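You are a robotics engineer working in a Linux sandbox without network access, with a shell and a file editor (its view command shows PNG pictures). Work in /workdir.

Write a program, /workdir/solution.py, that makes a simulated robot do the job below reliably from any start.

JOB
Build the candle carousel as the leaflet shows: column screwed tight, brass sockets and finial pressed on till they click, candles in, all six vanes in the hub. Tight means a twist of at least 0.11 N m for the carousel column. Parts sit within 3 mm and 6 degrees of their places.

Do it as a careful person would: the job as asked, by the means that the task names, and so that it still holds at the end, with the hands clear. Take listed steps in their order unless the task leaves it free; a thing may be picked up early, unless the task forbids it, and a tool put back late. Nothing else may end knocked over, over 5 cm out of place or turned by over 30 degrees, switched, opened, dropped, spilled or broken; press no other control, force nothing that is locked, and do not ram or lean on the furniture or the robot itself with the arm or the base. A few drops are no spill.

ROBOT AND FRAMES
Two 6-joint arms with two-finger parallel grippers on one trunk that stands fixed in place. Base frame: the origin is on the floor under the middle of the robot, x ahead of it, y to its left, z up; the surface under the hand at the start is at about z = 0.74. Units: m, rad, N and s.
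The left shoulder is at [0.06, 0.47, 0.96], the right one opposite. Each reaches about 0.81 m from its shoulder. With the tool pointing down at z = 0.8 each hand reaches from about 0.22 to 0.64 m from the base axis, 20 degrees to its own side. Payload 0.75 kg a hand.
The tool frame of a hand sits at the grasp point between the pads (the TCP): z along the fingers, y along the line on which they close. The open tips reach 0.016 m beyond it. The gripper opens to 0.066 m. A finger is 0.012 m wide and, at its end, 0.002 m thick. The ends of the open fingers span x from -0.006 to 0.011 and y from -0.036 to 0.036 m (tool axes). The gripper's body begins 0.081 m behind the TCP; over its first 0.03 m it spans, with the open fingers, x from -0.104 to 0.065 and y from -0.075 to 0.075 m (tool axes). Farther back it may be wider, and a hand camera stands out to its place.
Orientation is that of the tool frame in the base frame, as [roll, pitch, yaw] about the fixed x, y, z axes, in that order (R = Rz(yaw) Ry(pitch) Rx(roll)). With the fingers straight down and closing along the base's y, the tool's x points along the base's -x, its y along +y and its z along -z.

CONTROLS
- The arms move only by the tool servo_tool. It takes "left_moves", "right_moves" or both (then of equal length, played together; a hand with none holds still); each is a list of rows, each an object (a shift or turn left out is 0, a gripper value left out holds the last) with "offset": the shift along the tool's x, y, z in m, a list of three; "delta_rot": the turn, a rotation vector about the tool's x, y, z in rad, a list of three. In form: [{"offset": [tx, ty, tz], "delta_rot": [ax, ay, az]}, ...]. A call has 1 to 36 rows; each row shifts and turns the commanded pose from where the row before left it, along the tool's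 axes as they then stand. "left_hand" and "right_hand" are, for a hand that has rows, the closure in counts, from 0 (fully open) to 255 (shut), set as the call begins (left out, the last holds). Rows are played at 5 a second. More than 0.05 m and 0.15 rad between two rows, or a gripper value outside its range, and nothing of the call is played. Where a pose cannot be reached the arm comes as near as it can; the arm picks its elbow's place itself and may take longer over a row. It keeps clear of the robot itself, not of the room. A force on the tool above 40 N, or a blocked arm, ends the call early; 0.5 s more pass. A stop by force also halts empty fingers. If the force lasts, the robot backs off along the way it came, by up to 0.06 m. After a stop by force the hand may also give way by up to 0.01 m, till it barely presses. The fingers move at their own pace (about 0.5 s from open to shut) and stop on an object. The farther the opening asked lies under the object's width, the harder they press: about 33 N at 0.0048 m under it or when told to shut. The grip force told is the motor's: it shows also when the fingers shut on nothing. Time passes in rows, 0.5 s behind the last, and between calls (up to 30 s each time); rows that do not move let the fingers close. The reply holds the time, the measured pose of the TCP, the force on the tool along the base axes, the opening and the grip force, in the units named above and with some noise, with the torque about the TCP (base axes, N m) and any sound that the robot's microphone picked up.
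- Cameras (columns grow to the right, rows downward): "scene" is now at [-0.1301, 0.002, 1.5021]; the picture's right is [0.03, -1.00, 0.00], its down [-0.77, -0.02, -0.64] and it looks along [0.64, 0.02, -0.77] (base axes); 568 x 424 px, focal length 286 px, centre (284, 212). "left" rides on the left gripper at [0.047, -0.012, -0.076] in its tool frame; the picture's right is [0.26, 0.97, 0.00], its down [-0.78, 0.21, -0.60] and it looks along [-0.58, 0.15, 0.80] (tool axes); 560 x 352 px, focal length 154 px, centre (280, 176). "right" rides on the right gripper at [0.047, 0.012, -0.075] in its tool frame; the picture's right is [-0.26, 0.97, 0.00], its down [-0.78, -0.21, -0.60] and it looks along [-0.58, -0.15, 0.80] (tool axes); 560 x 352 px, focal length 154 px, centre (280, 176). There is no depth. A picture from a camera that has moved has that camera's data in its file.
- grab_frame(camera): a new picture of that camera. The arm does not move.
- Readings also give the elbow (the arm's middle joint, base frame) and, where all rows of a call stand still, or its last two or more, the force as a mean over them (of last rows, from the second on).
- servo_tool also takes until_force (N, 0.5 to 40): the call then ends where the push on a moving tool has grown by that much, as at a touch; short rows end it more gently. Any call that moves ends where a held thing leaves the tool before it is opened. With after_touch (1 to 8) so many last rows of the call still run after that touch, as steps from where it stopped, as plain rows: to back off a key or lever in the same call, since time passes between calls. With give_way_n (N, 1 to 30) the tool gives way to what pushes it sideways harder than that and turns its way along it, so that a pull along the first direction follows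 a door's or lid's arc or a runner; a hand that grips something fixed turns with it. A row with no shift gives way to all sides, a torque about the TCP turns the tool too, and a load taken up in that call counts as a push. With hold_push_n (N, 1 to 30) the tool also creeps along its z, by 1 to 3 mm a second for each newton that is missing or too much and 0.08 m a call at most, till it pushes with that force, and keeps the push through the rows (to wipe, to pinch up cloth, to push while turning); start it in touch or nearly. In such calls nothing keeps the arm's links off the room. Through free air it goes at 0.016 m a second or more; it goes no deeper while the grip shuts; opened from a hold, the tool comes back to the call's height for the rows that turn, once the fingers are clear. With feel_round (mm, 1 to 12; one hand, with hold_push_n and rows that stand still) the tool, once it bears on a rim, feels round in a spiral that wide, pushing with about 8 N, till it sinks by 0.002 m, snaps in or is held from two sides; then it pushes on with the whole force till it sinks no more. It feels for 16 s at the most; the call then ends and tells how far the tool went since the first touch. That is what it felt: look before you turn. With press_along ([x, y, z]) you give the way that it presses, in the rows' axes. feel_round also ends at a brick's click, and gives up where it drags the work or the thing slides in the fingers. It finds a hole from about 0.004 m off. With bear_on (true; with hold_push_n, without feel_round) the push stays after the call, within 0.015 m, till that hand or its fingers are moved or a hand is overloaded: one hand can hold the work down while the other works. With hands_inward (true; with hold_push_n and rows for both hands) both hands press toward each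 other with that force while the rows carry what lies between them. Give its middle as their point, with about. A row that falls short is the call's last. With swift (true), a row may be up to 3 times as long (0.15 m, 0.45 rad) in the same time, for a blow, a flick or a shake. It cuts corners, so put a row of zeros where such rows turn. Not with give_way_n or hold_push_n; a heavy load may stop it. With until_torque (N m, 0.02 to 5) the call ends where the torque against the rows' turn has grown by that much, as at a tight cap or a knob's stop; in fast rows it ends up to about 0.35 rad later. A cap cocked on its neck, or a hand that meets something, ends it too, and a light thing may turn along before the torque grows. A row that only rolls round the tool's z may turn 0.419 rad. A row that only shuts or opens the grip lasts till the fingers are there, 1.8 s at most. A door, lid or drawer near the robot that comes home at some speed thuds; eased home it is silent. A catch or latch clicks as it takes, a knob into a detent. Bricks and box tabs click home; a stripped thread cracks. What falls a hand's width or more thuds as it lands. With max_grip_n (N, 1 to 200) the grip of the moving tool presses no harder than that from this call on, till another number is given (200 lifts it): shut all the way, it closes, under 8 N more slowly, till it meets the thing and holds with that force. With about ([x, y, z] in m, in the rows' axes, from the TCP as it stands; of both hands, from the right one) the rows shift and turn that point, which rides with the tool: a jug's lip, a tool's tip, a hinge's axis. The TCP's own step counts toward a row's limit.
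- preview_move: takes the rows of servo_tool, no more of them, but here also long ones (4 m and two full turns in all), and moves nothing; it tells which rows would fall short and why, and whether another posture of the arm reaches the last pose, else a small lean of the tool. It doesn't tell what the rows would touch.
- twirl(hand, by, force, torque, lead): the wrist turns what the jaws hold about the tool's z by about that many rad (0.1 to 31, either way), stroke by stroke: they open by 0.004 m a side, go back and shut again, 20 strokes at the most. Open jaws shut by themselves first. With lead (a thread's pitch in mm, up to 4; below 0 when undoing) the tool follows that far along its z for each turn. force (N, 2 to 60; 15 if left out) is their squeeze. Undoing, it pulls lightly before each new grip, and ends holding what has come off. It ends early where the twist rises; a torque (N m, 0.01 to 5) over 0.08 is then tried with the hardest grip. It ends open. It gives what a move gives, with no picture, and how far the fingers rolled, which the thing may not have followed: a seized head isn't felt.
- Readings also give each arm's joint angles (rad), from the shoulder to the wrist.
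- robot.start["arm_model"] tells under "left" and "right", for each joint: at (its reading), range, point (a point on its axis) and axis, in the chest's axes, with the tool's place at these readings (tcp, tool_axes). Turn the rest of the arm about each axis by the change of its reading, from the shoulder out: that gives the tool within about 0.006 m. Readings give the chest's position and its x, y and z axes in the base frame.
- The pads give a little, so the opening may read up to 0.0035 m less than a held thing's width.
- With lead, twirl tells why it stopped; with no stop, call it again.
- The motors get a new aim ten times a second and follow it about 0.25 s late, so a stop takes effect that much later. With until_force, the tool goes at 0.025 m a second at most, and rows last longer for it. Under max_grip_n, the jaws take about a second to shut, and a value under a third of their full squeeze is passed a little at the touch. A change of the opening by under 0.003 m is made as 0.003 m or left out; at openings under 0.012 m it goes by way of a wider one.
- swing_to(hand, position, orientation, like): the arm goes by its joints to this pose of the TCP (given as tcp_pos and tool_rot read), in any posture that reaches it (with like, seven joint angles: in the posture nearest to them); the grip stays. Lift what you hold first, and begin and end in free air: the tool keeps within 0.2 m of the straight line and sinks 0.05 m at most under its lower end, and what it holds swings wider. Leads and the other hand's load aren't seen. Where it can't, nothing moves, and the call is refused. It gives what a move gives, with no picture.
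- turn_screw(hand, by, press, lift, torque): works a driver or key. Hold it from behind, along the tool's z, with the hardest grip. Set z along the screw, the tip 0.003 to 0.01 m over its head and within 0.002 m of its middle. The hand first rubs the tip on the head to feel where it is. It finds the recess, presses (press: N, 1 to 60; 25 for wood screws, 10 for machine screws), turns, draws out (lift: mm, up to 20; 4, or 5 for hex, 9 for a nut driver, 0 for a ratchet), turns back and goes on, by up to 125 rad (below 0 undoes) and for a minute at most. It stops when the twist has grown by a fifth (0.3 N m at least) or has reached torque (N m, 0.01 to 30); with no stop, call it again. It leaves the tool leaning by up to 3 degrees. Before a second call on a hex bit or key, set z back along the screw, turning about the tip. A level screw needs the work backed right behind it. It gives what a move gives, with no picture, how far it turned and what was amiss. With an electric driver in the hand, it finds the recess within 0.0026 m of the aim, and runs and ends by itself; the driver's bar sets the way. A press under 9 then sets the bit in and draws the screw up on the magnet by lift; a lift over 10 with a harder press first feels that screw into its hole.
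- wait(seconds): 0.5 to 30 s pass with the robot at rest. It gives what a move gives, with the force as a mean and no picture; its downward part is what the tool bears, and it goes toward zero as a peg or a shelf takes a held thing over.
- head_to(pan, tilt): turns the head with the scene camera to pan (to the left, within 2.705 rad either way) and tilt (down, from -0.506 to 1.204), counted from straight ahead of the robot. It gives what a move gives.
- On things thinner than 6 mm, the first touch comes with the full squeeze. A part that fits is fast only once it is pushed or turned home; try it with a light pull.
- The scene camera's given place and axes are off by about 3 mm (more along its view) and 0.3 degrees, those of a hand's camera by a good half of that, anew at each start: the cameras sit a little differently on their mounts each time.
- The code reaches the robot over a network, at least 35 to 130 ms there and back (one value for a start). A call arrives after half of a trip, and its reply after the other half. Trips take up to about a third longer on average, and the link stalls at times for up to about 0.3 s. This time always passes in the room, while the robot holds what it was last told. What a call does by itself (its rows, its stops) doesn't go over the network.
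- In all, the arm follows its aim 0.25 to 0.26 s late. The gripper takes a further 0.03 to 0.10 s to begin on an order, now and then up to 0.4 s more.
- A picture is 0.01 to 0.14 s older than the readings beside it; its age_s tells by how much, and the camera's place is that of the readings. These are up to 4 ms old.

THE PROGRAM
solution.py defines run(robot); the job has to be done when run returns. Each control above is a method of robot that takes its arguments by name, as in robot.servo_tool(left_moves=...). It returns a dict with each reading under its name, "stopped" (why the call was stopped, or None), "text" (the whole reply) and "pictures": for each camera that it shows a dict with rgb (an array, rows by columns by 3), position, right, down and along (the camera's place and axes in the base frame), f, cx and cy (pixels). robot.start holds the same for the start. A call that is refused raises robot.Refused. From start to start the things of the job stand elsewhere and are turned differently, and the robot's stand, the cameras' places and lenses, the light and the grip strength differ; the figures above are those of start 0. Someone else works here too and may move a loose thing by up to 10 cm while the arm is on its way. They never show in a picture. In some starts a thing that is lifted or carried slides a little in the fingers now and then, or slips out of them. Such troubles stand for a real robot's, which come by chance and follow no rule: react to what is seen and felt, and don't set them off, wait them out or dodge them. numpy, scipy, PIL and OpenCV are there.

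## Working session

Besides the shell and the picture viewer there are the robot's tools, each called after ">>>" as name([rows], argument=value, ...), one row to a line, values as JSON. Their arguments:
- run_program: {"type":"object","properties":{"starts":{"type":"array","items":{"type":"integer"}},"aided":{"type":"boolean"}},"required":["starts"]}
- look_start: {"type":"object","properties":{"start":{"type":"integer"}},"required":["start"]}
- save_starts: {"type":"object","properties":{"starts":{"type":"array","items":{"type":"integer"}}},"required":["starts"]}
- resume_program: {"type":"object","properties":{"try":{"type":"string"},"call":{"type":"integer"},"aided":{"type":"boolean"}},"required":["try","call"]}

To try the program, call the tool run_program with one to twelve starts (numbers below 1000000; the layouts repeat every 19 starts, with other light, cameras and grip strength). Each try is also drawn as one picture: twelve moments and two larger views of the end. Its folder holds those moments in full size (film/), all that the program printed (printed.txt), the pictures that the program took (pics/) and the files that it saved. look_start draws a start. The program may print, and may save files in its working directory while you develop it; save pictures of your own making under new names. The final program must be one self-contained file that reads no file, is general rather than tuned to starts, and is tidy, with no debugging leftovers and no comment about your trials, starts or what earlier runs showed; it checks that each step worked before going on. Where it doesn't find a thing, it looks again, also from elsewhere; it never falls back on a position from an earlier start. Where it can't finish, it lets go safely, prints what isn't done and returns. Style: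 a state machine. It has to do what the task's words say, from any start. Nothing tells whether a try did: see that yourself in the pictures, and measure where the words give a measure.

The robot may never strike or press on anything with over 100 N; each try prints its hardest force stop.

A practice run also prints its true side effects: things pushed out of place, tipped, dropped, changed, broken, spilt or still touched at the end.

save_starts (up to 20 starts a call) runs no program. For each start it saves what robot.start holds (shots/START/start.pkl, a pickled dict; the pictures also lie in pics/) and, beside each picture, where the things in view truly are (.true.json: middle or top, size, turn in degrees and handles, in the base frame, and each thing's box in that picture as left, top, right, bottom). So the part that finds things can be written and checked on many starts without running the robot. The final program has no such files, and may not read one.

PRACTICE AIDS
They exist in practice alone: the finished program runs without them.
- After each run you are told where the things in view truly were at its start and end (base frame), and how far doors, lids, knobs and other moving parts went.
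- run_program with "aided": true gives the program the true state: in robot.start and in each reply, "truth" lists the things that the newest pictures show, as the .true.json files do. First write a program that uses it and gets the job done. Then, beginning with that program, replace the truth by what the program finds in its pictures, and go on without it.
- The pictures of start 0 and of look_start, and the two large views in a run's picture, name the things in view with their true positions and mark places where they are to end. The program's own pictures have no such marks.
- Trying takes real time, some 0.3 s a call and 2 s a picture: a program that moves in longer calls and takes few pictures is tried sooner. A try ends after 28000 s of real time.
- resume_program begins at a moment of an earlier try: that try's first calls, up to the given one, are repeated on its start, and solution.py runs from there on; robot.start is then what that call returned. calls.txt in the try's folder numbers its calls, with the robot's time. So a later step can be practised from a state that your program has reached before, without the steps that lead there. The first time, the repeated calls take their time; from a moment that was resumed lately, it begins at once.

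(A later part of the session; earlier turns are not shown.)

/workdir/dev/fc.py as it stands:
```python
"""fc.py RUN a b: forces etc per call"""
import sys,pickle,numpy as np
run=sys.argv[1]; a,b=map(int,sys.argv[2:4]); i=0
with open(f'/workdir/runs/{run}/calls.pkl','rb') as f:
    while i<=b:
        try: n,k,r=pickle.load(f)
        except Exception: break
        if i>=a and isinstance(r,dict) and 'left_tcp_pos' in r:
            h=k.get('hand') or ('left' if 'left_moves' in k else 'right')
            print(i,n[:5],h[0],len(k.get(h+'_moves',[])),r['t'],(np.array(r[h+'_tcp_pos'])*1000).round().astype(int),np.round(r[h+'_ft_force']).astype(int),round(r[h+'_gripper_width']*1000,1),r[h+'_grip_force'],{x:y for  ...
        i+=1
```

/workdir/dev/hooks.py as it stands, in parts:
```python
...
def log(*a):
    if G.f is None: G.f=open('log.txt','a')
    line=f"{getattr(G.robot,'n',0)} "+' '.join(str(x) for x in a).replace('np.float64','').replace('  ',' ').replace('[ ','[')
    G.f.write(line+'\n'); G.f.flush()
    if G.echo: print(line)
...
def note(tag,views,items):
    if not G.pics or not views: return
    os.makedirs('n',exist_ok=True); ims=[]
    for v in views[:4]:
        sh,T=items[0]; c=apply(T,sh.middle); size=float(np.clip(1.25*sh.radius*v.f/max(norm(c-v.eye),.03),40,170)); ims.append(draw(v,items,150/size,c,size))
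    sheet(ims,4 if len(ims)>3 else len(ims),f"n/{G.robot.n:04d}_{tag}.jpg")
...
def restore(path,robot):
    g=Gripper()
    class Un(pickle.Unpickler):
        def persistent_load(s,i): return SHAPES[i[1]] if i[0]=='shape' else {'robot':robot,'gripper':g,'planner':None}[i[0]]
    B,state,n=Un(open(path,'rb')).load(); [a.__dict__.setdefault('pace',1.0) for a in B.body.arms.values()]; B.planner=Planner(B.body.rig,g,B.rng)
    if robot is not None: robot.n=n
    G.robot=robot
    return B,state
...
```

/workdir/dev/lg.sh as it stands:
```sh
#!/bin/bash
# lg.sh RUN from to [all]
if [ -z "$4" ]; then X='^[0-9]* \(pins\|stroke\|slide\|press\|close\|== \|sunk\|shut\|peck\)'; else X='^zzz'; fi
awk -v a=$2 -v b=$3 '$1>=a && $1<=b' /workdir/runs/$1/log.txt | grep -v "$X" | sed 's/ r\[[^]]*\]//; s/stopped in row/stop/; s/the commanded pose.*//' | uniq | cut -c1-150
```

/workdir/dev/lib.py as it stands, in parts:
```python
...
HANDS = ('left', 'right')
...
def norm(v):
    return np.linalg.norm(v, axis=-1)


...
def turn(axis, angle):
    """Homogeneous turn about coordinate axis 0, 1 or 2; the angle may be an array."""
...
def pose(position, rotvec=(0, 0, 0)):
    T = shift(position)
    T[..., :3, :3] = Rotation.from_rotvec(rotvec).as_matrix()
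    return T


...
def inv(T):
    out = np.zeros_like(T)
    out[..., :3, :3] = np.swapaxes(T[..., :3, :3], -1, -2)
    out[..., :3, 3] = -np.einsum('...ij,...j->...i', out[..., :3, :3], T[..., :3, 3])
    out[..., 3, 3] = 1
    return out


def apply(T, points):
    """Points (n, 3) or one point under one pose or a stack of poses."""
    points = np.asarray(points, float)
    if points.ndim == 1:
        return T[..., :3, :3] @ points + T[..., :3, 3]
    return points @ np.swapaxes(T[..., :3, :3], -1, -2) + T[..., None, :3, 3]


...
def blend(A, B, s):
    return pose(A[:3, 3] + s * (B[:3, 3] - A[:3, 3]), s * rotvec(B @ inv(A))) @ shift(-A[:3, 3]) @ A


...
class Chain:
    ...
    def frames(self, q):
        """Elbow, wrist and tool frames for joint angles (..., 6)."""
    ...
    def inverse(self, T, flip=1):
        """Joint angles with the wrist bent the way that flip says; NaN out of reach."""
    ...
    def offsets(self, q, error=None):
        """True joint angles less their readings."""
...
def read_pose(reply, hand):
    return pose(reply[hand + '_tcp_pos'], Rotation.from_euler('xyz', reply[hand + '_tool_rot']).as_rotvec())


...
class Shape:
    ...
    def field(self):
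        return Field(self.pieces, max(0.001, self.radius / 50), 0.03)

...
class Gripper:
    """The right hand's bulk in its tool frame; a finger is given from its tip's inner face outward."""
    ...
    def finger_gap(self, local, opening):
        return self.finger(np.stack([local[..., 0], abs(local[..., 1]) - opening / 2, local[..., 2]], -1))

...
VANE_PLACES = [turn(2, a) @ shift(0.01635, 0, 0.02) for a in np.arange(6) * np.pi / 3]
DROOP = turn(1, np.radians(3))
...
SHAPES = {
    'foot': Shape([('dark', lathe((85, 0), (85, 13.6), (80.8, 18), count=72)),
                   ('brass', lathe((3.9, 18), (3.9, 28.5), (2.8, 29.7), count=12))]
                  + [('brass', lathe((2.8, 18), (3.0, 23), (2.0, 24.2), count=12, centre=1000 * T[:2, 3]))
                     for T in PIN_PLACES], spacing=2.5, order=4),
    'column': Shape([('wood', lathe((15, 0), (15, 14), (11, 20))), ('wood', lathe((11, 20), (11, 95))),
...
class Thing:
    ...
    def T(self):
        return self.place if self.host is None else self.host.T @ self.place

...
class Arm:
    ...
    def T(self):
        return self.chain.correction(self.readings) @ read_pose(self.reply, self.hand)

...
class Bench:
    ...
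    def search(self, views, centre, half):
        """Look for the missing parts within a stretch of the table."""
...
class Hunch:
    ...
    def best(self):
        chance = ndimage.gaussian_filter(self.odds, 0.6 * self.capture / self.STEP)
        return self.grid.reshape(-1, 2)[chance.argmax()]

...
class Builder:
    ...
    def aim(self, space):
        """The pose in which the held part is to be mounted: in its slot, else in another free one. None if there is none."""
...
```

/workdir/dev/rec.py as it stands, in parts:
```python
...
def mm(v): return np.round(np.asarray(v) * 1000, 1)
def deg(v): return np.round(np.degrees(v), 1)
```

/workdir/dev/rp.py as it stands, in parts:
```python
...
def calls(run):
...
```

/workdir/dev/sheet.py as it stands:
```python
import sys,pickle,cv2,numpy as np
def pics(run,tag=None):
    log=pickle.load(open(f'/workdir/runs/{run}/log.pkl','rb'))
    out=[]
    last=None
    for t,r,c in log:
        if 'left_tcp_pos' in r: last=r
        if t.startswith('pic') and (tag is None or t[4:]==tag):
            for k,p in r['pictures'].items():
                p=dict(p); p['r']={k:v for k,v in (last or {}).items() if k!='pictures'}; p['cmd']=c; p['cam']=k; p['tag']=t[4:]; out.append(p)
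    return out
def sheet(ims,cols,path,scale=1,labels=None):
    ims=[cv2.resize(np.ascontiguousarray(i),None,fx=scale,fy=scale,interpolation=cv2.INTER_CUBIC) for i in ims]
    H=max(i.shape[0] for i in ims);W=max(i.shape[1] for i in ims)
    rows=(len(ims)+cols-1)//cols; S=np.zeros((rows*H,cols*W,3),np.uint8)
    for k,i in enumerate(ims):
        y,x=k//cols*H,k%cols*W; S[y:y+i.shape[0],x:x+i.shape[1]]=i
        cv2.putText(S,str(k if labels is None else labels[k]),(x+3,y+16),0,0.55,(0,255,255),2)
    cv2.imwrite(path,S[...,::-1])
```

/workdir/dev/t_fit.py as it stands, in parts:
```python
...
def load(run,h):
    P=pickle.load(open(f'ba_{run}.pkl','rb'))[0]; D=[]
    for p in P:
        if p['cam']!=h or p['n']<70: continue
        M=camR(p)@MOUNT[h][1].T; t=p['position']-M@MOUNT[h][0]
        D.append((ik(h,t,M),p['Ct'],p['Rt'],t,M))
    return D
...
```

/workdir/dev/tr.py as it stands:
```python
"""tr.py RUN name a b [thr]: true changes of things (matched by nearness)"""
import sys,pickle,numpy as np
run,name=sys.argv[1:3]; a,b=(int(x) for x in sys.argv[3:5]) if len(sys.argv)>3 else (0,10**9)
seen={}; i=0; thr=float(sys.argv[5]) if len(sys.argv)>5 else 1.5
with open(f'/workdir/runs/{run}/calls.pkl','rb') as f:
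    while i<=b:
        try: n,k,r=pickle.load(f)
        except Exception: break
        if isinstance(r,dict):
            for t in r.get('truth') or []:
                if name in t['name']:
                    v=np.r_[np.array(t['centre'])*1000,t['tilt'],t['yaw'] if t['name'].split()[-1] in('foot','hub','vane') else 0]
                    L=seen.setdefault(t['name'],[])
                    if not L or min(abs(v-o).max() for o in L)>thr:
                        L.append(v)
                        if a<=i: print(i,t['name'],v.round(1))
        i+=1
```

```bash
cd /workdir/dev; cat > t_brush.py <<'E'
from hooks import *
import glob
def seg(P,a,b):
    t=np.clip((P-a)@(b-a)/((b-a)@(b-a)),0,1); d=norm(P-a-t[:,None]*(b-a)); k=d.argmin(); return d[k],t[k],k
for run in sys.argv[1:]:
    ck=sorted(glob.glob(f'/workdir/runs/{run}/s/*.pkl')); ns=[int(os.path.basename(c)[:4]) for c in ck]
    f=open(f'/workdir/runs/{run}/calls.pkl','rb'); i=-1; aim={}; yaw=None; cur=None; last=None
    while True:
        try: n,k,r=pickle.load(f)
        except Exception: break
        i+=1
        if not isinstance(r,dict) or 'left_tcp_pos' not in r: continue
        if i==0: aim={h:read_pose(r,h) for h in HANDS}; last=r; continue
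        h=k.get('hand') or ('left' if 'left_moves' in k else 'right'); path=[aim[h]]
        if n=='swing_to': aim[h]=pose(k['position'],Rotation.from_euler('xyz',k['orientation']).as_rotvec())
        else:
            for row in k[h+'_moves']: path.append(path[-1]@pose(row['offset'],row.get('delta_rot',[0,0,0])))
            aim[h]=read_pose(r,h) if r['stopped'] else path[-1]
        hub=[t for t in r['truth'] if 'hub' in t['name']]
        if hub and hub[0]['centre'][2]>.915 and hub[0]['centre'][2]<.923:
            y=hub[0]['yaw']
            if yaw is not None and abs((y-yaw[0]+180)%360-180)>2.5:
                j=max(j for j in range(len(ns)) if ns[j]<i)
                if cur!=j: B,_=restore(ck[j],None); cur=j
                be=B.bench; arm=B.body.arms[h]; ch=arm.chain; H=[p for p in be.parts if p.kind=='hub'][0]
                P=[apply(pose(H.T[:3,3])@turn(2,np.radians(t['yaw']))@VANE_PLACES[0]@DROOP,SHAPES['vane'].skin) for t in yaw[1] if 'vane' in t['name'] and abs(t['centre'][2]-.928)<.006]
                if P:
                    P=np.vstack(P); best=[(9,),(9,),(9,)]
                    for a,b in zip(path,path[1:] or path):
                        for s in (0,.33,.67,1):
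                            q=ch.inverse(blend(a,b,s)); q=q+ch.offsets(q)-arm.play.mean(0)
                            e,w,t=ch.frames(q); loc=apply(inv(t),P); loc[:,1]*=ch.side
                            g=np.minimum(B.body.gripper.body(loc),B.body.gripper.finger_gap(loc,r[h+'_gripper_width']))+1e-3*norm(loc-[0,0,-.1]); m=g.argmin()
                            best[0]=min(best[0],(g[m],mm(loc[m]).round().astype(int).tolist()))
                            d,tt,m=seg(P,e[:3,3],w[:3,3]); best[1]=min(best[1],(d,(mm(apply(inv(w),P[m]))*[1,ch.side,1]).round().astype(int).tolist()))
                            if arm.load and r[h+'_grip_force']>5: best[2]=min(best[2],(arm.load[0].field(apply(inv(t@arm.load[1]),P)).min(),))
                    print(run[-2:],i,f'+{i-yaw[2]}',h[0],len(path)-1,f'{yaw[0]:.0f}>{y:.0f}','hand',mm(best[0][0]),best[0][1],'fore',mm(best[1][0]),best[1][1],'load',mm(best[2][0]) if best[2][0]<9 else '', 'belief',deg(np.arctan2(H.T[1,0],H.T[0,0])))
            yaw=(y,r['truth'],i)
E
python3 t_brush.py 036_start23 036_start28 036_start20 036_start26 | head -70
```

```text
23 450 +2 l 3 8>12 hand 26.1 [-9, -8, 42] fore 226.5 [-93, -22, -226] load 10.3 belief 7.7
23 563 +2 l 13 10>1 hand -12.5 [-10, -32, -47] fore 131.3 [90, -11, -95] load  belief 10.8
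23 565 +2 l 20 1>-3 hand -12.1 [-10, -33, -64] fore 129.5 [73, 40, -99] load  belief 10.8
23 567 +2 l 10 -3>-10 hand -8.8 [10, -38, -57] fore 130.9 [80, 40, -96] load  belief 10.8
23 605 +2 l 33 -10>25 hand -2.9 [5, -16, 4] fore 203.7 [71, -9, -191] load  belief 10.8
23 621 +2 l 14 26>-14 hand -7.2 [-6, 22, -19] fore 156.5 [118, -11, -103] load  belief 10.8
23 688 +3 l 4 -14>-5 hand -9.3 [-92, 14, -120] fore 120.7 [24, 89, -78] load  belief 10.8
23 786 +4 l 2 -5>-17 hand -11.9 [-15, 53, -87] fore 96.6 [-93, 26, -93] load  belief 10.8
23 796 +2 l 22 -17>-23 hand 1.5 [9, 6, 17] fore 106.0 [-25, 75, -75] load -3.3 belief 10.8
23 815 +2 l 36 -23>-20 hand 3.3 [7, -29, -17] fore 182.4 [148, 20, -106] load 3.2 belief 36.9
23 822 +2 l 28 -20>-1 hand -5.4 [-106, 19, -120] fore 110.7 [7, 106, -32] load 16.9 belief -20.8
23 837 +2 l 5 -1>-21 hand -16.1 [-77, -3, -121] fore 88.0 [12, 28, -82] load  belief -20.8
23 839 +2 l 2 -21>-25 hand -11.9 [-79, -4, -128] fore 94.5 [41, 61, -60] load  belief -20.8
23 849 +2 l 18 -25>-30 hand 0.1 [-106, 25, -126] fore 123.6 [31, 96, -72] load -1.1 belief -20.8
23 861 +2 l 9 -30>-91 hand -9.9 [8, 20, -32] fore 144.2 [72, 13, -124] load -4.5 belief -20.8
23 866 +2 l 7 -91>-115 hand -7.5 [5, -17, -28] fore 166.3 [98, 19, -133] load -4.5 belief -20.8
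23 868 +2 l 36 -115>-146 hand -9.4 [-1, 18, -28] fore 169.4 [92, -15, -141] load -4.5 belief -30.6
23 879 +2 l 8 -146>-40 hand 40.2 [13, -69, 62] fore 267.0 [30, 42, -262] load 30.0 belief -30.6
23 885 +2 l 36 -40>-5 hand 40.1 [81, 58, -39] fore 186.7 [147, 84, -78] load 6.0 belief -30.6
23 892 +6 l 7 -5>139 hand 11.9 [-6, -7, 27] fore 208.2 [-109, -7, -208] load -2.2 belief -19.5
23 894 +2 l 10 139>157 hand 5.0 [-4, -9, 20] fore 189.3 [-214, 4, -189] load -2.2 belief -19.5
23 907 +2 l 20 159>142 hand -8.8 [-3, -17, -23] fore 85.6 [38, 75, -14] load -1.1 belief -23.0
23 914 +1 l 21 143>82 hand -9.6 [-7, 20, -30] fore 141.7 [-9, 49, -133] load -4.5 belief -23.0
23 1005 +2 l 4 87>70 hand 6.1 [1, -6, 22] fore 214.8 [-155, 27, -213] load -2.2 belief -37.4
23 1017 +1 l 3 69>65 hand 21.1 [6, 6, 37] fore 227.5 [-140, -2, -228] load 6.7 belief -37.4
23 1071 +1 l 26 62>90 hand -22.6 [-18, 0, -162] fore 39.0 [-4, 16, -36] load -4.5 belief -33.4
23 1080 +5 l 4 90>-13 hand 8.2 [-2, -6, 24] fore 190.7 [-215, 20, -190] load -3.3 belief -33.4
28 649 +1 r 2 26>22 hand 20.9 [28, -22, 12] fore 213.1 [33, -31, -208] load 1.1 belief 90.3
28 660 +1 r 3 25>30 hand 27.4 [34, -21, 17] fore 219.4 [31, -34, -214] load 5.6 belief 90.3
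28 665 +1 r 3 30>21 hand 17.7 [26, -17, 12] fore 213.4 [30, -29, -209] load 0.0 belief 90.3
28 679 +1 r 3 21>25 hand 28.2 [37, -15, 16] fore 219.6 [32, -33, -215] load 5.1 belief 90.3
28 683 +1 r 2 23>-2 hand 23.4 [32, -16, 18] fore 215.9 [36, -32, -210] load -2.2 belief 90.3
28 704 +1 r 3 -2>-5 hand 30.9 [42, -9, 11] fore 215.2 [39, -34, -209] load 8.0 belief 90.3
28 741 +1 r 3 -8>-13 hand 20.7 [28, -24, 9] fore 211.2 [21, -38, -207] load 3.9 belief 54.3
28 742 +1 r 3 -13>-18 hand 21.4 [30, -23, 6] fore 208.7 [20, -38, -204] load 3.5 belief 54.3
28 743 +1 r 2 -18>-22 hand 24.0 [36, -14, 6] fore 208.8 [20, -39, -204] load 4.6 belief 54.3
28 924 +1 r 3 -27>-24 hand 15.0 [24, -16, 14] fore 215.5 [57, -15, -207] load 6.0 belief 35.4
28 929 +1 r 2 -28>-35 hand 10.7 [22, -15, 7] fore 208.6 [60, -17, -199] load 1.1 belief 35.4
28 969 +1 r 3 -35>-38 hand 9.9 [20, -17, 8] fore 207.3 [56, -16, -199] load 3.5 belief 24.9
28 970 +1 r 2 -38>-46 hand 10.7 [22, -16, 6] fore 207.4 [54, -19, -199] load 0.0 belief 24.9
20 967 +1 r 3 -95>-91 hand 17.3 [27, -20, 5] fore 206.6 [51, -30, -198] load 4.0 belief 86.2
20 1126 +1 r 2 -92>-95 hand 14.8 [24, -24, 2] fore 203.4 [64, -31, -191] load 2.5 belief 88.2
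20 1128 +1 r 3 -95>-98 hand 19.6 [28, -22, 8] fore 210.1 [66, -31, -197] load 4.0 belief 88.2
20 1132 +1 r 2 -99>-103 hand 19.1 [30, -21, 2] fore 204.8 [65, -32, -191] load 4.0 belief 88.2
20 1138 +1 r 2 -103>-107 hand 20.7 [30, -24, 3] fore 205.4 [65, -32, -192] load 5.0 belief 88.2
20 1145 +1 r 2 -107>-110 hand 23.6 [34, -24, 2] fore 205.0 [68, -34, -190] load 7.9 belief 88.2
20 1210 +1 r 3 -112>-109 hand 9.4 [17, 19, 8] fore 208.9 [96, 6, -185] load 2.5 belief 69.3
26 527 +1 r 3 -175>-178 hand 9.1 [18, 19, 4] fore 205.1 [-14, 22, -204] load 4.0 belief 125.0
26 740 +2 r 13 -170>176 hand -8.4 [1, 25, -22] fore 174.8 [60, 9, -164] load  belief 69.3
26 824 +2 l 19 176>165 hand -7.7 [9, 19, -25] fore 164.6 [90, -29, -135] load -4.5 belief 69.3
26 826 +2 l 36 165>141 hand -8.0 [6, -16, -20] fore 174.5 [92, -27, -146] load -4.5 belief 69.3
26 860 +2 l 26 141>162 hand -16.1 [-77, 6, -122] fore 65.2 [59, -15, -24] load  belief 22.2
26 868 +1 l 5 161>166 hand -21.2 [-25, 4, -126] fore 30.5 [30, 6, -5] load  belief 22.2
26 871 +1 r 30 165>168 hand -31.2 [-3, 4, -153] fore 40.8 [23, 2, -34] load  belief 22.2
26 1132 +5 r 3 166>-127 hand 20.2 [24, -86, -121] fore 84.3 [-87, -2, -84] load 30.0 belief -73.5
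26 1197 +2 r 12 120>-114 hand -8.4 [-6, 26, -22] fore 167.6 [116, -25, -119] load  belief -48.5
26 1201 +2 r 13 -114>-82 hand -7.0 [-4, 24, -18] fore 157.0 [73, -20, -138] load  belief -48.5
26 1229 +2 l 7 -81>-74 hand 40.2 [120, 2, 41] fore 269.1 [178, 75, -187] load  belief -48.5
26 1231 +2 l 5 -74>-107 hand 40.2 [174, 33, 34] fore 293.5 [255, 112, -92] load  belief -48.5
26 1264 +2 r 7 -107>-87 hand -16.1 [-77, -1, -121] fore 101.8 [54, 78, -37] load  belief -48.5
26 1266 +2 r 5 -87>-77 hand -14.4 [-91, 10, -111] fore 109.9 [53, 64, -72] load  belief -48.5
26 1276 +2 r 8 -77>-135 hand 4.2 [-7, 12, 16] fore 188.4 [27, -39, -182] load  belief -48.5
26 1284 +2 r 4 -135>-106 hand 38.1 [-103, -35, -57] fore 161.8 [-173, -74, -144] load  belief -48.5
26 1286 +2 r 5 -106>-84 hand -3.9 [-20, -23, -54] fore 147.1 [24, -14, -144] load  belief -48.5
26 1312 +2 l 7 -84>-88 hand 40.3 [192, 91, 72] fore 344.7 [220, 212, -158] load  belief -48.5
26 1314 +2 l 7 -88>-95 hand 40.2 [188, 35, 51] fore 314.6 [144, 192, -203] load  belief -48.5
26 1318 +4 l 14 -95>-90 hand 40.2 [122, 84, -28] fore 226.1 [186, 50, -119] load  belief -48.5
```

```bash
cd /workdir/dev; ./lg.sh 036_start23 525 690 | head -40; python3 fc.py 036_start23 558 570; echo; ./lg.sh 036_start26 700 830 | head -30
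```

```text
525 held 0.39 52 d[-0.4 -0.1 0.5] w 9.0 TRUE d[1.1 3.8 1.9] tilt 2/3 yaw 0/-0
531 held 0.43 52 d[-0.7 -0.1 0.6] w 9.0 TRUE d[1.2 3.5 2.8] tilt 2/2 yaw 70/70
531 built hub 0.66 235 d[0.1 0. 0.3] TRUE d[2. 3.9 0.8] tilt 2/0 yaw 11/11
550 built hub 0.63 97 d[-0.1 -0.1 0.7] TRUE d[2.1 3.9 0.4] tilt 2/0 yaw 10/10
550 check vane 0.2 45 d[0.2 -0.8 0.3] TRUE d[45.2 -46.8  1.5] tilt 3/3 yaw -110/-170
562 built foot 0.65 370 d[-0.1 0.1 0.1] TRUE d[1.9 3.5 1.1] tilt 0/0 yaw -170/9
562 audit foot 0.64 370 d[0. -0. 0.] TRUE d[1.9 3.5 1.1] tilt 0/0 yaw -170/9
562 audit column 0.59 172 d[-0.4 0.1 0.5] TRUE d[1.9 3.5 1.8] tilt 0/0
562 built hub 0.46 478 d[-0.5 -0.2 0.3] TRUE d[2.3 3.8 0.8] tilt 2/0 yaw 10/131
562 audit hub 0.52 469 d[0.1 -0.2 0.1] TRUE d[2.4 3.7 0.8] tilt 2/0 yaw 10/11
562 audit vane 0.6 347 d[0.1 -0.1 -1. ] TRUE d[2.2 3.7 -1.2] tilt 5/3 yaw -50/-49
562 audit vane 0.56 464 d[0.4 -0.9 0. ] TRUE d[2.5 3.4 -1.2] tilt 5/3 yaw 10/11
562 audit vane 0.63 372 d[-0.1 -0.5 1.3] TRUE d[2.1 4.1 1.8] tilt 3/3 yaw -110/-109
586 found [] of 1
608 found [] of 1
658 found [] of 1
658 plan vane NONE
658 plan vane ROUGH left 2.0 @[-104.5 391.4] open 30.5 lean 9.2 y [0.02 -0.82 -0.57]
666 refit vane [(1.11), (0.89)] d[-1.  0.2 0.9]
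666 plan vane ROUGH left 0.0 @[-105.3 391.1] open 28.7 lean 11.7 y [-0.08 -0.81 -0.59]
675 held 0.14 64 d[-0.2 0. -0.2] w 9.0 TRUE d[-1.1 3.3 4.4] tilt 6/30 yaw -164/-159
677 held 0.09 64 d[-0.2 0. -0.2] w 9.0 TRUE d[0.4 3.6 3.8] tilt 6/30 yaw -75/-70
682 down [-2.2 0.5 0.6]
685 plan vane 1.8 w9.8 L30@[-77 233]t30(1.0) L3(0.2)
559 servo l 20 831.9 [ 517  159 1001] [10 -8  4] 23.8 0.0  
561 servo l 8 834.2 [ 434  205 1015] [ 5 -5  2] 23.8 0.1  
563 servo l 13 840.6 [469 301 876] [-5  1  1] 23.8 0.0  
565 servo l 20 845.3 [523 358 878] [-6  2  1] 23.8 0.0  
567 servo l 10 848.0 [417 260 898] [ 4 -4 -1] 23.8 0.1  
569 servo l 4 849.5 [406 332 908] [ 3 -3 -2] 23.8 0.0  

717 built hub 0.5 85 d[-0.3 0.2 0.4] TRUE d[-7.3 -4.7 1.7] tilt 3/0 yaw -170/130
717 check vane 0.07 68 d[-0.6 0.2 3.8] TRUE d[15.7 58.  1.8] tilt 3/3 yaw 130/-170
729 built foot 0.71 412 d[0. 0.1 0.8] TRUE d[-7.4 -3.7 0.5] tilt 0/0 yaw -86/4
729 audit foot 0.71 412 d[-0.  0.  0.1] TRUE d[-7.4 -3.7 0.5] tilt 0/0 yaw -86/4
729 audit column 0.58 163 d[-0.2 0.4 -0.4] TRUE d[-7.4 -3.7 1.2] tilt 0/0
729 built hub 0.42 504 d[-0.6 0.8 0.1] TRUE d[-6.8 -4.5 2. ] tilt 3/0 yaw -170/9
729 audit hub 0.47 504 d[0. 0. 0.2] TRUE d[-6.8 -4.5 2. ] tilt 3/0 yaw -170/69
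729 audit vane 0.62 415 d[0.2 1.1 -1.4] TRUE d[-5.9 -3.2 -1. ] tilt 5/3 yaw 10/9
729 audit vane 0.47 449 d[0.6 0.3 1.3] TRUE d[-5.6 -4.5 2. ] tilt 4/3 yaw -50/-51
729 audit vane 0.58 190 d[0.1 1. -1. ] TRUE d[-7.1 -4.3 -1. ] tilt 5/3 yaw 70/69
739 found [] of 1
750 found [] of 1
800 found [] of 1
800 plan vane NONE
800 plan vane 3.0 w9.8 L48@[-68 440]t30(1.6) L33(0.8)
806 refit vane [(1.04), (0.97)] d[-0.4 -1.4 -0.7]
806 plan vane 2.0 w9.8 L48@[-68 438]t30(0.6) L33(0.8)
814 held 0.37 52 d[-0.1 0.1 -0.5] w 9.0 TRUE d[-1.3 -4.2 0.3] tilt 31/31 yaw 14/14
821 held 0.41 53 d[0.4 0.1 -0.3] w 8.8 TRUE d[-10.4 -1.1 -2.1] tilt 2/1 yaw 129/130
821 built hub 0.2 174 d[-0.7 -0.4 0.2] TRUE d[-6.1 -4.1 0.9] tilt 2/0 yaw 176/66
```

```bash
cd /workdir/dev; cat > t_ev.py <<'E'
from hooks import *
import glob
for run in sys.argv[1:]:
    try: f=open(f'/workdir/runs/{run}/calls.pkl','rb')
    except: continue
    ck=sorted(glob.glob(f'/workdir/runs/{run}/s/*.pkl')); B,_=restore(ck[0],None)
    i=-1; held={}; world=[]
    while True:
        try: n,k,r=pickle.load(f)
        except Exception: break
        i+=1
        if not isinstance(r,dict) or 'left_tcp_pos' not in r or not r.get('truth'): continue
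        h=k.get('hand') or ('left' if 'left_moves' in k else 'right'); arm=B.body.arms[h]; arm.note(r); T=arm.T
        L=[(t['name'].split()[-1],np.array(t['centre']),t['tilt']) for t in r['truth']]
        if r[h+'_grip_force']>4 and r[h+'_gripper_width']>.004:
            nm,c,tilt=min(L,key=lambda t:norm(t[1]-(apply(T,held[h][1]) if h in held else apply(T,Gripper.TIP))))
            p=apply(inv(T),c)
            if norm(p)<.09:
                if h in held and held[h][0]==nm and norm(p-held[h][1])>.0035 and len(k.get(h+'_moves',[]))>3: print(run[-2:],i,'slide',nm,mm(p-held[h][1]),len(k[h+'_moves']),tilt)
                if h not in held or held[h][0]==nm: held[h]=(nm,p)
        else: held.pop(h,None)
        if r['stopped'] and 'left the' in r['stopped']: print(run[-2:],i,'OUT')
E
python3 t_ev.py 036_start{20,23,25,26,28,30,31,33} | awk '{a[$1]=a[$1] " | " substr($0,4)} END{for(k in a) print k, substr(a[k],1,900)}'; grep -h "refit" ../runs/03[26]_start*/log.txt | python3 -c "
import sys,re
for l in sys.stdin:
    m=re.search(r' d\[([^\]]*)\]',l); v=[float(x) for x in m.group(1).split()]
    if max(map(abs,v))>9: print(l.strip()[:90])"
```

```text
20  | 84 slide vane [ 0.1 -5.  -1. ] 17 15 | 108 slide foot [-1.8 -5.4  0.1] 36 2 | 143 slide column [-11.  -5.  10.] 36 0 | 149 slide column [ 1.6 -2.8 -6.8] 19 99 | 155 slide column [ 7.  11.  -0.8] 26 90 | 157 slide column [ 3.  -6.8  4. ] 11 116 | 161 slide column [-8.7 -2.7  6.6] 36 1 | 168 slide column [ 1.  -2.7 -5.7] 19 93 | 170 slide column [ 3.8  2.4 -1.6] 7 109 | 174 slide column [-1.8 11.7  3.7] 30 93 | 176 slide column [ 3.5 -2.7 -5.2] 11 90 | 178 slide column [ 1.7 -4.3  4.3] 10 123 | 180 slide column [-7.2 -4.4  3.7] 29 1 | 186 slide column [-3.5 -1.8 -6.9] 17 93 | 188 slide column [ 3.5  0.2 -0.2] 6 109 | 190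 slide column [ 1.7 12.5  3.2] 27 102 | 194 slide column [ 7.2 -5.5 -4.3] 15 89 | 198 slide column [-3.3  8.6  0.7] 15 90 | 223 slide column [ 0.4 -2.4 -7. ] 23 1 | 260 slide column [-8.1  4.4  0.8] 14 0 | 262 slide column [ 2.6  8.  -0.4] 14 0 | 264 slide column [ 8.  -
23  | 135 slide column [-6.6  8.4  2.5] 30 1 | 193 slide column [-1.9  5.  -0. ] 14 0 | 195 slide column [ 4.7  2.8 -1.5] 14 0 | 197 slide column [ 4.1 -4.2 -0.4] 14 0 | 199 slide column [-3.7 -3.8 -0.4] 14 0 | 209 slide column [-2.2  5.4 -0.5] 14 0 | 211 slide column [ 4.8  3.1 -0.5] 14 0 | 213 slide column [ 3.8 -3.8 -0.6] 14 0 | 215 slide column [-2.8 -4.7 -0.6] 14 0 | 225 slide column [-1.5  5.5  0.2] 14 0 | 227 slide column [ 4.3  2.  -1.1] 14 0 | 229 slide column [ 3.6 -3.1 -0.3] 14 0 | 231 slide column [-2.  -4.6 -0.5] 14 0 | 256 slide column [-2.9 -2.3 -0.1] 10 0 | 277 slide column [ 0.6 -2.7 -2.4] 10 0 | 279 slide column [-2.8 -2.9 -2.1] 10 0 | 315 slide hub [-2.3  4.7 -0.5] 12 1 | 444 slide vane [-4.7  3.7  0.5] 15 3 | 484 slide vane [ 6.3 -3.1  0.2] 22 3 | 526 slide vane [-4.3 -4.5 -1. ] 15 2 | 674 slide vane [ 0.  -1.9 -4.4] 6 6 | 676 slide vane [-3.4 -4.8  0.7] 22 6 | 701 slide
25  | 83 slide column [-2.9  4.5  0.3] 21 91 | 158 slide column [0.9 5.9 0.1] 24 2 | 202 slide column [3.5 1.3 0.8] 14 0 | 206 slide column [-2.2 -3.  -0.3] 14 0 | 208 slide column [-2.8  2.1 -0.3] 14 0 | 216 slide column [ 3.5  0.6 -0.6] 14 0 | 218 slide column [ 1.7 -2.7 -2.2] 14 0 | 222 slide column [-2.7  1.6 -2.4] 14 0 | 231 slide column [ 3.3  1.  -1.6] 14 0 | 237 slide column [-3.   1.4 -1.6] 14 0 | 262 slide column [-1.5  1.1 -3.5] 10 0 | 426 slide socket [-5.7  0.2 -0.3] 17 1 | 469 slide candle [-2.3 -2.2 21.7] 6 0 | 515 slide candle [-0.9 -3.6 -0.1] 12 1 | 610 slide candle [-5.1 -2.8 -0.6] 23 2 | 1109 slide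 socket [5.1 0.8 0.3] 19 57
26  | 82 slide vane [-2.9 10.2 -5. ] 32 31 | 114 slide column [ 2.2 12.6  0.1] 27 91 | 192 slide foot [ 3.5 -0.1 -3.2] 36 11 | 193 slide foot [ 2.7  1.2 -3.9] 35 1 | 219 slide column [-0.2 -6.5  1.7] 26 1 | 259 slide column [7.3 4.8 0.3] 14 0 | 261 slide column [ 7.1 -6.4 -0.6] 14 0 | 263 slide column [-4.9 -8.1 -0.4] 14 0 | 265 slide column [-8.7  3.  -0.5] 14 0 | 278 slide column [ 8.1  5.4 -0.3] 14 0 | 280 slide column [ 6.5 -6.7  0.3] 14 0 | 282 slide column [-5.3 -8.1 -0.5] 14 0 | 284 slide column [-8.   3.1 -0.3] 14 0 | 294 slide column [7.9 5.2 0.3] 14 0 | 296 slide column [ 6.9 -5.7 -0.7] 14 0 | 298 slide column [-4.2 -8.6 -0.8] 14 0 | 300 slide column [-9.   3.  -0.4] 14 0 | 311 slide column [ 2.9  2.9 -0.3] 10 0 | 313 slide column [ 4.   1.9 -0.2] 10 0 | 315 slide column [ 4.4 -1.8 -0.2] 10 0 | 317 slide column [ 2.1 -2.9 -0.1] 10 0 | 319 slide column [ 0.9 -4.1 -0.2] 10 0 | 321 s
28  | 78 slide candle [ 8.2 -5.9 40.1] 7 0 | 104 slide foot [-3.5 -0.9  0.2] 31 0 | 127 slide column [-2.8  5.5 -4.6] 25 0 | 197 slide column [-3.1  5.  -1.3] 14 0 | 199 slide column [ 3.7  3.4 -0.5] 14 0 | 201 slide column [ 4.3 -3.1 -0.6] 14 0 | 203 slide column [-1.9 -4.8 -1.2] 14 0 | 215 slide column [-2.7  4.3  0.4] 14 0 | 217 slide column [ 3.3  4.  -0.3] 14 0 | 219 slide column [ 5.2 -2.  -0.5] 14 0 | 221 slide column [-1.4 -5.6 -0.3] 14 0 | 230 slide column [-2.8  4.1 -0. ] 14 0 | 232 slide column [ 3.7  3.8 -0.3] 14 0 | 234 slide column [ 4.1 -2.6  0. ] 14 0 | 236 slide column [-1.5 -4.8  0.6] 14 0 | 322 slide hub [-2.8 -2.8 -0.4] 15 1 | 381 slide vane [ 4.7  2.2 -1.3] 19 29 | 407 slide vane [3.  1.5 1.7] 11 4 | 451 slide vane [ 5.3  1.1 -1.6] 14 29 | 477 slide vane [-2.1 -0.9  3.2] 9 3 | 521 slide vane [-6.5 -0.6 -1.7] 19 30 | 549 slide vane [6.4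 0.4 2.1] 26 3 | 595 slide vane [-8
30  | 77 slide candle [ 2.1  0.4 24.1] 6 0 | 81 slide candle [ -1.3  -0.5 -13.1] 4 0 | 369 OUT | 428 slide column [-2.9 -2.8  1.8] 12 54 | 430 slide column [ 2.1  6.  -1.6] 21 49 | 432 slide column [ 0.6 -6.4  0.3] 27 1 | 516 slide column [-1.2  2.8  2.8] 20 2 | 526 slide column [-0.1 -3.6  1.5] 7 62 | 532 slide column [ 5.  -1.   0.1] 32 76 | 534 slide column [-3.2  1.7  0.4] 36 3 | 545 slide column [ 3.9 -2.5  0.4] 13 56 | 547 slide column [-0.5  6.1  1. ] 28 66 | 563 slide column [ 0.5 -4.3  0. ] 15 59 | 790 slide column [5.3 2.3 1.4] 13 53 | 794 slide column [-2.9  3.7  0.2] 28 74 | 800 slide column [ 0.1 -2.1  3. ] 15 99 | 835 slide column [-2.  -3.7 -0.2] 15 55 | 837 slide column [ 2.6 -2.6  0.8] 14 62 | 843 slide column [-3.3  5.7  3.3] 30 4 | 857 slide column [ 4.5 -1.   0.5] 14 92 | 859 slide column [-0.8 -4.7 -0.9] 35 56 | 861 slide column [-3.2  2.5  5.6] 24 99
31  | 209 slide column [-2.1  3.8  1.2] 22 0 | 279 slide column [-2.  -2.6 -3.1] 14 0 | 285 slide column [ 3.6  0.5 -0.1] 14 0 | 295 slide column [-2.4 -2.6 -0.8] 14 0 | 314 slide column [-2.1 -3.  -1.1] 14 0 | 380 slide column [-0.9 -1.4 -4.6] 10 0 | 460 slide vane [ 3.2 -5.2  1.9] 27 31 | 487 slide vane [-5.4  0.9 -1.3] 18 4 | 531 slide vane [ 4.3 -1.5  1. ] 17 29 | 601 slide vane [-4.1 -1.8 -0.9] 14 48 | 626 slide vane [-3.1  3.9 -2.5] 33 4 | 673 slide vane [-5.2  2.7  0.1] 19 29 | 742 slide vane [-2.8  7.2  0.2] 34 38 | 808 slide vane [-5.4  2.1  2.1] 24 30 | 837 slide vane [-0.8  4.9 -2.6] 36 3 | 1105 slide vane [ 3.9  2.3 -0.2] 12 178 | 1174 slide vane [-1.7  9.  -0.4] 26 176 | 1221 slide vane [ 1.8 -7.  -0.2] 25 177 | 1246 slide vane [-2.   8.6 -0.3] 27 175 | 1298 slide vane [-0.4  7.  -0.5] 24 176
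33  | 80 slide column [-0.9  4.7  0.3] 13 91 | 109 slide candle [ -1.6  -0.3 -10.2] 4 0 | 134 slide socket [-6.5 -4.4 29.2] 7 62 | 236 slide column [-3.6  1.5  0.4] 14 0 | 238 slide column [ 0.3  4.8 -0.4] 14 0 | 240 slide column [ 4.8  0.  -0.1] 14 0 | 242 slide column [ 0.8 -4.8 -0.4] 14 0 | 251 slide column [-3.4  1.8  0.4] 14 0 | 253 slide column [ 0.6  4.5 -0.4] 14 0 | 255 slide column [ 4.7 -0.2 -0.3] 14 0 | 257 slide column [-0.  -4.6 -0.4] 14 0 | 266 slide column [-3.4  1.9  0.4] 14 0 | 268 slide column [ 0.4  5.  -0.9] 14 0 | 270 slide column [ 4.6 -1.  -0.6] 14 0 | 272 slide column [ 1.6 -4.7 -0.8] 14 0 | 298 slide column [-1.5 -1.9 -3.8] 10 0 | 323 slide column [-1.8 -2.6 -1.6] 10 0 | 336 slide column [-2.1  2.2 -6.3] 10 0 | 455 slide candle [ 0.2 -0.1 22.2] 6 0 | 505 slide socket [-4.9 -2.8  0.8] 31 1 | 547 slide socket [ 4.4 -7.   0.8] 31 2 | 561 slide socket [ 1.  -0.3 -4.3] 4
834 refit vane [(0.2), (1.37)] d[9.8 -2.3 -9.1] r[19.1 67.2 -2.8]
1098 refit socket [(0.84), (1.14)] d[3.6 -14.5  7.2] r[-56.2 11.5 -0.3]
1135 refit socket [(0.56), (1.06)] d[-14.4 -7.3  9.4] r[12.7 -44.2 -8.5]
1146 refit socket [(0.18), (1.45)] d[-5. -70.5 -0.1] r[5.9  2.8 -26.8]
494 refit column [(0.94), (1.06)] d[91.8 -49.2 -2.1] r[-62.8 -120.2 -115. ]
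501 refit column [(0.98), (1.35)] d[-94.7 45.5  2.8] r[72.8 145.8 72.9]
758 refit vane [(0.17), (1.32)] d[-10.9 -10.7 -0. ] r[102.3 -84.5 -7.2]
```

```bash
cd /workdir/dev; ./lg.sh 036_start30 357 440 | head -20; python3 fc.py 036_start30 364 371;  python3 tr.py 036_start30 column 364 380 | head; for s in 20 26 28 31; do echo == $s; grep held ../runs/036_start$s/log.txt | awk '$3<0.36' | sed 's/ r\[[^]]*\]//' | head -7 | cut -c1-120; done
```

```text
357 refit column [(1.16), (1.2)] d[2.1 -2.8 1.1]
357 plan column 0.8 w22.0 R46@[-106  56]t91(-0.2) R45(0.6)
368 held 0.57 48 d[-0.3 0.  1. ] w 20.7 TRUE d[0.4 -0.3 -0. ] tilt 91/92
369   [369 servo_tool t=508.6] heard: thud | stop 4 (right hand): the held thing left the tool; 
369 TROUBLE stop 4 (right hand): the held thing left the tool; 
395 found [('column', (1.45))] of 1
395 plan column 2.3 w22.0 R48@[-86 93]t91(1.4) R45(0.6)
403 refit column [(1.3), (1.31)] d[0.8 0.6 -0. ]
403 plan column 1.3 w22.0 R48@[-85 94]t91(0.4) R45(0.6)
413 held 0.51 50 d[0.  0.1 -0.1] w 20.7 TRUE d[-0.  0.6 1. ] tilt 91/91
419 held 0.55 50 d[0.1 0.1 0.1] w 20.7 TRUE d[1.7 0. 0. ] tilt 1/0
419 built foot 0.35 115 d[1.1 1.4 0.1] TRUE d[2.1 4.4 7.1] tilt 4/0 yaw -146/-58
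431 built foot 0.37 364 d[0.1 0.7 2.8] TRUE d[1.2 1.9 4.4] tilt 4/0 yaw -146/-58
431 audit foot 0.41 363 d[0.3 0.4 1.7] TRUE d[1.2 1.9 4.4] tilt 4/0 yaw -146/-58
437 held 0.55 47 d[-0.3 -0.  0.1] w 20.7 TRUE d[2. 1. 0.3] tilt 1/1
437 built foot 0.37 102 d[-1.2 0.4 1.6] TRUE d[2.4 1.6 5.6] tilt 4/0 yaw -146/-60
364 servo r 3 501.4 [361  10 761] [ 1  1 -1] 35.6 0.1  
365 servo r 3 502.6 [359  10 761] [-3 -4  0] 35.6 0.1  
366 servo r 6 504.6 [360  10 763] [-4 -4  0] 20.7 32.9 {'max_grip_n': 200, 'right_hand': 255} 
367 servo r 6 506.4 [357  10 787] [ 3  3 -4] 20.7 33.1  
369 servo r 21 508.6 [383   5 859] [-2 -2  0] 0.0 25.9  stopped in row 4 (right hand): the held thing left the tool;
370 swing r 0 509.4 [382   4 859] [-1 -2 -1] 0.0 25.5  
371 servo r 5 511.0 [382   4 859] [-1 -1  0] 0.0 25.8 {'right_hand': 255} 
367 carousel column [394. -22. 790.  91.   0.]
369 carousel column [415.  12. 765.  91.   0.]
== 20
728 held 0.33 62 d[0.4 0. -0.5] w 11.9 TRUE d[4.6 9.7 2.6] tilt 3/1
734 held 0.31 60 d[-0.1 -0. -0.2] w 11.9 TRUE d[-0.6 6.1 1.7] tilt 2/1
== 26
113 held 0.35 75 d[-0.1 0. -0.2] w 16.8 TRUE d[-8.1 -0.6 1.2] tilt 90/90
115 held 0.35 73 d[-0.1 -0.1 0.2] w 16.8 TRUE d[-4.1 -3.8 0.5] tilt 91/91
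218 held 0.31 77 d[0.7 0.4 -1.1] w 20.6 TRUE d[-4.4 -2.2 1.6] tilt 91/91
482 held 0.22 53 d[-0.3 0. -0.8] w 9.0 TRUE d[-5.4 -3.6 2.8] tilt 4/3 yaw 1/1
485 held 0.21 53 d[0.1 0.1 -1.4] w 9.0 TRUE d[-8.3 -1.9 2.1] tilt 29/30 yaw 121/119
520 held 0.24 48 d[0.2 0.1 0.7] w 8.8 TRUE d[-6.6 -4.3 -0.3] tilt 7/3 yaw 4/4
557 held 0.33 54 d[0.7 0.1 -0.8] w 9.0 TRUE d[-3. -3.8 0.5] tilt 2/3 yaw 1/1
== 28
126 held 0.33 92 d[-0.9 -0.1 0.4] w 20.7 TRUE d[-0.1 2.9 2.8] tilt 91/91
520 held 0.33 54 d[0.6 -0. -0.3] w 9.0 TRUE d[-3.2 2.6 1.6] tilt 2/3 yaw 1/-0
712 held 0.32 46 d[0.4 -0.  0. ] w 9.0 TRUE d[-0.8 2.8 -3.3] tilt 8/3 yaw 150/150
== 31
532 held 0.34 55 d[-0.1 -0.  0.2] w 8.8 TRUE d[1.7 0.4 3. ] tilt 29/30 yaw 89/86
775 held 0.15 52 d[-0.2 0. -0.4] w 8.8 TRUE d[3.7 1.9 4.6] tilt 177/170 yaw -43/-47
777 held 0.17 52 d[-0.2 0. -0.3] w 8.8 TRUE d[5.8 0.4 4.4] tilt 176/170 yaw -66/-70
890 held 0.22 57 d[-0.4 -0.  0.3] w 8.8 TRUE d[2.1 0.1 5.8] tilt 176/169 yaw -67/-66
892 held 0.27 57 d[-0.5 -0.  0.3] w 8.8 TRUE d[1.8 -0.7 6.4] tilt 176/168 yaw -46/-44
914 held 0.23 58 d[-0.4 0. -0.1] w 8.8 TRUE d[3.1 0.5 5.6] tilt 176/169 yaw -46/-48
916 held 0.27 58 d[-0.4 -0. -0.5] w 8.8 TRUE d[3.3 0.7 5. ] tilt 176/170 yaw -70/-71
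```

```bash
cd /workdir/dev; grep "plan vane" ../runs/036_start31/log.txt | uniq | head -32 | cut -c1-170; python3 tr.py 036_start31 vane 0 60
```

```text
443 plan vane 7.1 w9.8 L17@[-175  73]t17(1.3) L30@[-35 -1]t30(1.1) R28@[-35 -1]t30(0.9) R7(0.1)
451 plan vane 6.2 w9.8 L17@[-174  72]t17(0.4) L30@[-34 14]t30(1.0) R28@[-34 14]t30(0.9) R7(0.1)
469 plan vane 1.8 w9.8 R28@[-35 15]t30(0.9) R7(0.1)
477 plan vane 1.0 w9.8 R32@[-35 14]t33(0.1) R7(0.1)
512 plan vane 6.0 w9.8 L7@[21 170]t3(0.2) L28@[-2 -49]t30(1.1) R28@[-2 -49]t30(0.9) R7(0.1)
520 plan vane 5.3 w9.8 L7@[20 171]t3(-0.8) L28@[-20 -70]t30(1.1) R28@[-20 -70]t30(1.0) R7(0.1)
539 plan vane 1.8 w9.8 R28@[-21 -67]t30(1.0) R7(0.1)
547 plan vane 1.7 w9.8 R35@[-21 -66]t35(0.7) R3(0.2)
584 plan vane 9.3 w11.5 L6@[-194 119]t86(0.4) L45@[-37 50]t49(1.9) R49@[-37 50]t49(2.1) R3(0.9)
592 plan vane 8.2 w11.5 L5@[-194 118]t86(-0.6) L45@[-48  1]t49(1.9) R49@[-48  1]t49(2.1) R3(0.9)
608 plan vane 3.0 w9.8 R49@[-48  4]t49(2.1) R3(0.9)
616 plan vane 2.1 w9.8 R35@[-46  6]t35(1.2) R3(0.9)
653 plan vane 6.4 w9.8 L7@[21 245]t3(0.4) L28@[-42 21]t30(0.9) R29@[-42 21]t30(1.0) R17(1.1)
661 plan vane 5.5 w9.8 L7@[19 246]t3(-0.6) L28@[-44 -19]t30(0.9) R28@[-44 -19]t30(1.1) R7(0.2)
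682 plan vane 2.0 w9.8 R28@[-44 -17]t30(1.1) R7(0.2)
690 plan vane 1.2 w9.8 R33@[-45 -18]t34(0.2) R7(0.2)
724 plan vane 11.0 w9.8 L54@[-180 257]t40(3.0) L59@[-108 122]t37(2.1) R37@[-108 122]t37(1.4) R3(0.9)
733 plan vane 9.4 w9.8 L50@[-180 257]t34(1.4) L59@[-102  79]t37(2.1) R38@[-102  79]t37(1.5) R7(0.1)
750 plan vane 2.5 w9.8 R38@[-102  81]t37(1.5) R7(0.1)
758 plan vane ROUGH left 1.9 @[-79.8 34.1] open 28.4 lean 0.1 y [-0.02 -0.98 -0.19]
766 plan vane ROUGH left -0.1 @[-80.  33.9] open 28.0 lean 2.6 y [-0.07 -0.98 -0.18]
785 plan vane NONE
785 plan vane 6.2 w9.8 L8@[20 320]t4(0.2) L28@[-53 24]t30(1.1) R30@[-53 24]t30(0.9) R3(0.9)
791 plan vane 6.6 w9.8 L7@[19 321]t3(0.4) L28@[-128  1]t30(0.9) R28@[-128  1]t30(0.9) R7(0.2)
797 plan vane 5.3 w9.8 L3@[19 321]t3(-0.6) L30@[-79  2]t30(1.0) R30@[-79  2]t30(0.9) R3(0.9)
818 plan vane 1.8 w9.8 R30@[-80  0]t30(0.9) R3(0.9)
826 plan vane 1.0 w9.8 R33@[-81 -2]t33(0.1) R3(0.9)
872 plan vane NONE
872 plan vane ROUGH left 1.8 @[-50.7 143.4] open 33.4 lean 4.6 y [0.06 -0.98 -0.17]
880 plan vane ROUGH left -0.1 @[-46.5 145. ] open 30.9 lean 1.8 y [0.01 -0.97 -0.23]
898 plan vane NONE
898 plan vane ROUGH left 2.0 @[-33.7 61.2] open 27.7 lean 1.8 y [0.05 -0.98 -0.2 ]
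0 fan vane [320. 337. 747.  37.  87.]
0 fan vane [342.  57. 753.  17. -67.]
0 fan vane [323. 194. 751.  85.  67.]
0 fan vane [568. 350. 764.   3.   0.]
0 fan vane [568. 275. 764.   3.   0.]
0 fan vane [568. 200. 764.   3.   0.]
```

```bash
cd /workdir/dev; cat > t_x.py <<'E'
from hooks import *
sh=SHAPES['vane']
vol=[ConvexHull(p).volume for p in sh.pieces]
def cen(p):
    h=ConvexHull(p); c0=p.mean(0); t=p[h.simplices]; v=abs(np.linalg.det(t-c0))/6; return ((t.sum(1)+c0)/4*v[:,None]).sum(0)/v.sum()
cs=np.array([cen(p) for p in sh.pieces]); c=np.average(cs,0,vol); print(mm(c),np.array(vol)*1e9)
for roll in range(-180,180,10):
    best=(9,)
    for p in np.radians(np.arange(-25,25,.5)):
        r=np.radians(roll); d=np.array([np.sin(p),np.cos(p)*np.sin(r),-np.cos(p)*np.cos(r)])
        best=min(best,(((sh.corners-c)@d).max(),p))
    print(roll,mm(best[0]),deg(best[1]),end=' | ')
print(); print([(deg(np.arctan2(d[1],-d[2])),deg(np.arcsin(d[0]))) for d in sh.rests])
E
python3 t_x.py | sed 's/np.float64//g'; python3 - <<'E'
import json,glob,collections
c=collections.Counter()
for d in glob.glob('/workdir/shots/*'):
    s=set()
    for f in glob.glob(d+'/pics/*.true.json'):
        j=json.load(open(f)); j=j if isinstance(j,list) else j.get('things',j)
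        for t in j:
            if 'vane' in t['name']: s.add((tuple(t['centre']),t['tilt']))
    if int(d.split('/')[-1])<19:
        for p,t in s: c[(round(t),round(p[2]*1000))]+=1
print(sorted(c.items()))
E
```

```text
[43.1 -0.   4.9] [5289.252 4970.07   832.   ]
-180 9.0 -2.5 | -170 7.9 -0.5 | -160 7.7 3.0 | -150 7.8 5.0 | -140 8.1 2.5 | -130 8.4 -0.5 | -120 9.6 -2.5 | -110 10.3 -4.0 | -100 10.9 -5.5 | -90 11.0 -7.0 | -80 12.3 -6.5 | -70 14.0 -5.0 | -60 15.3 -3.5 | -50 16.2 -2.0 | -40 16.7 -0.5 | -30 16.8 1.0 | -20 16.5 2.5 | -10 15.5 4.0 | 0 14.1 5.5 | 10 13.1 7.5 | 20 11.8 9.0 | 30 10.8 9.5 | 40 11.1 7.5 | 50 11.5 4.5 | 60 11.7 1.0 | 70 11.5 -2.0 | 80 11.1 -5.0 | 90 11.0 -7.0 | 100 12.1 -7.5 | 110 12.9 -7.0 | 120 13.3 -7.0 | 130 13.5 -6.5 | 140 13.4 -6.0 | 150 12.8 -5.5 | 160 12.0 -4.5 | 170 10.6 -4.0 | 
[((-180.0), (-90.0)), ((85.8), (-6.6)), ((-36.5), (0.0)), ((-167.4), (0.0)), ((63.7), (0.0)), ((28.5), (9.7)), ((-180.0), (90.0))]
[((3, 764), 73), ((6, 750), 1), ((6, 756), 1), ((7, 750), 1), ((8, 749), 1), ((12, 749), 1), ((13, 748), 1), ((17, 753), 13), ((29, 751), 3), ((30, 751), 2), ((31, 746), 6), ((31, 751), 1), ((33, 751), 1), ((34, 746), 3), ((37, 747), 1), ((71, 757), 1), ((85, 751), 4)]
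```

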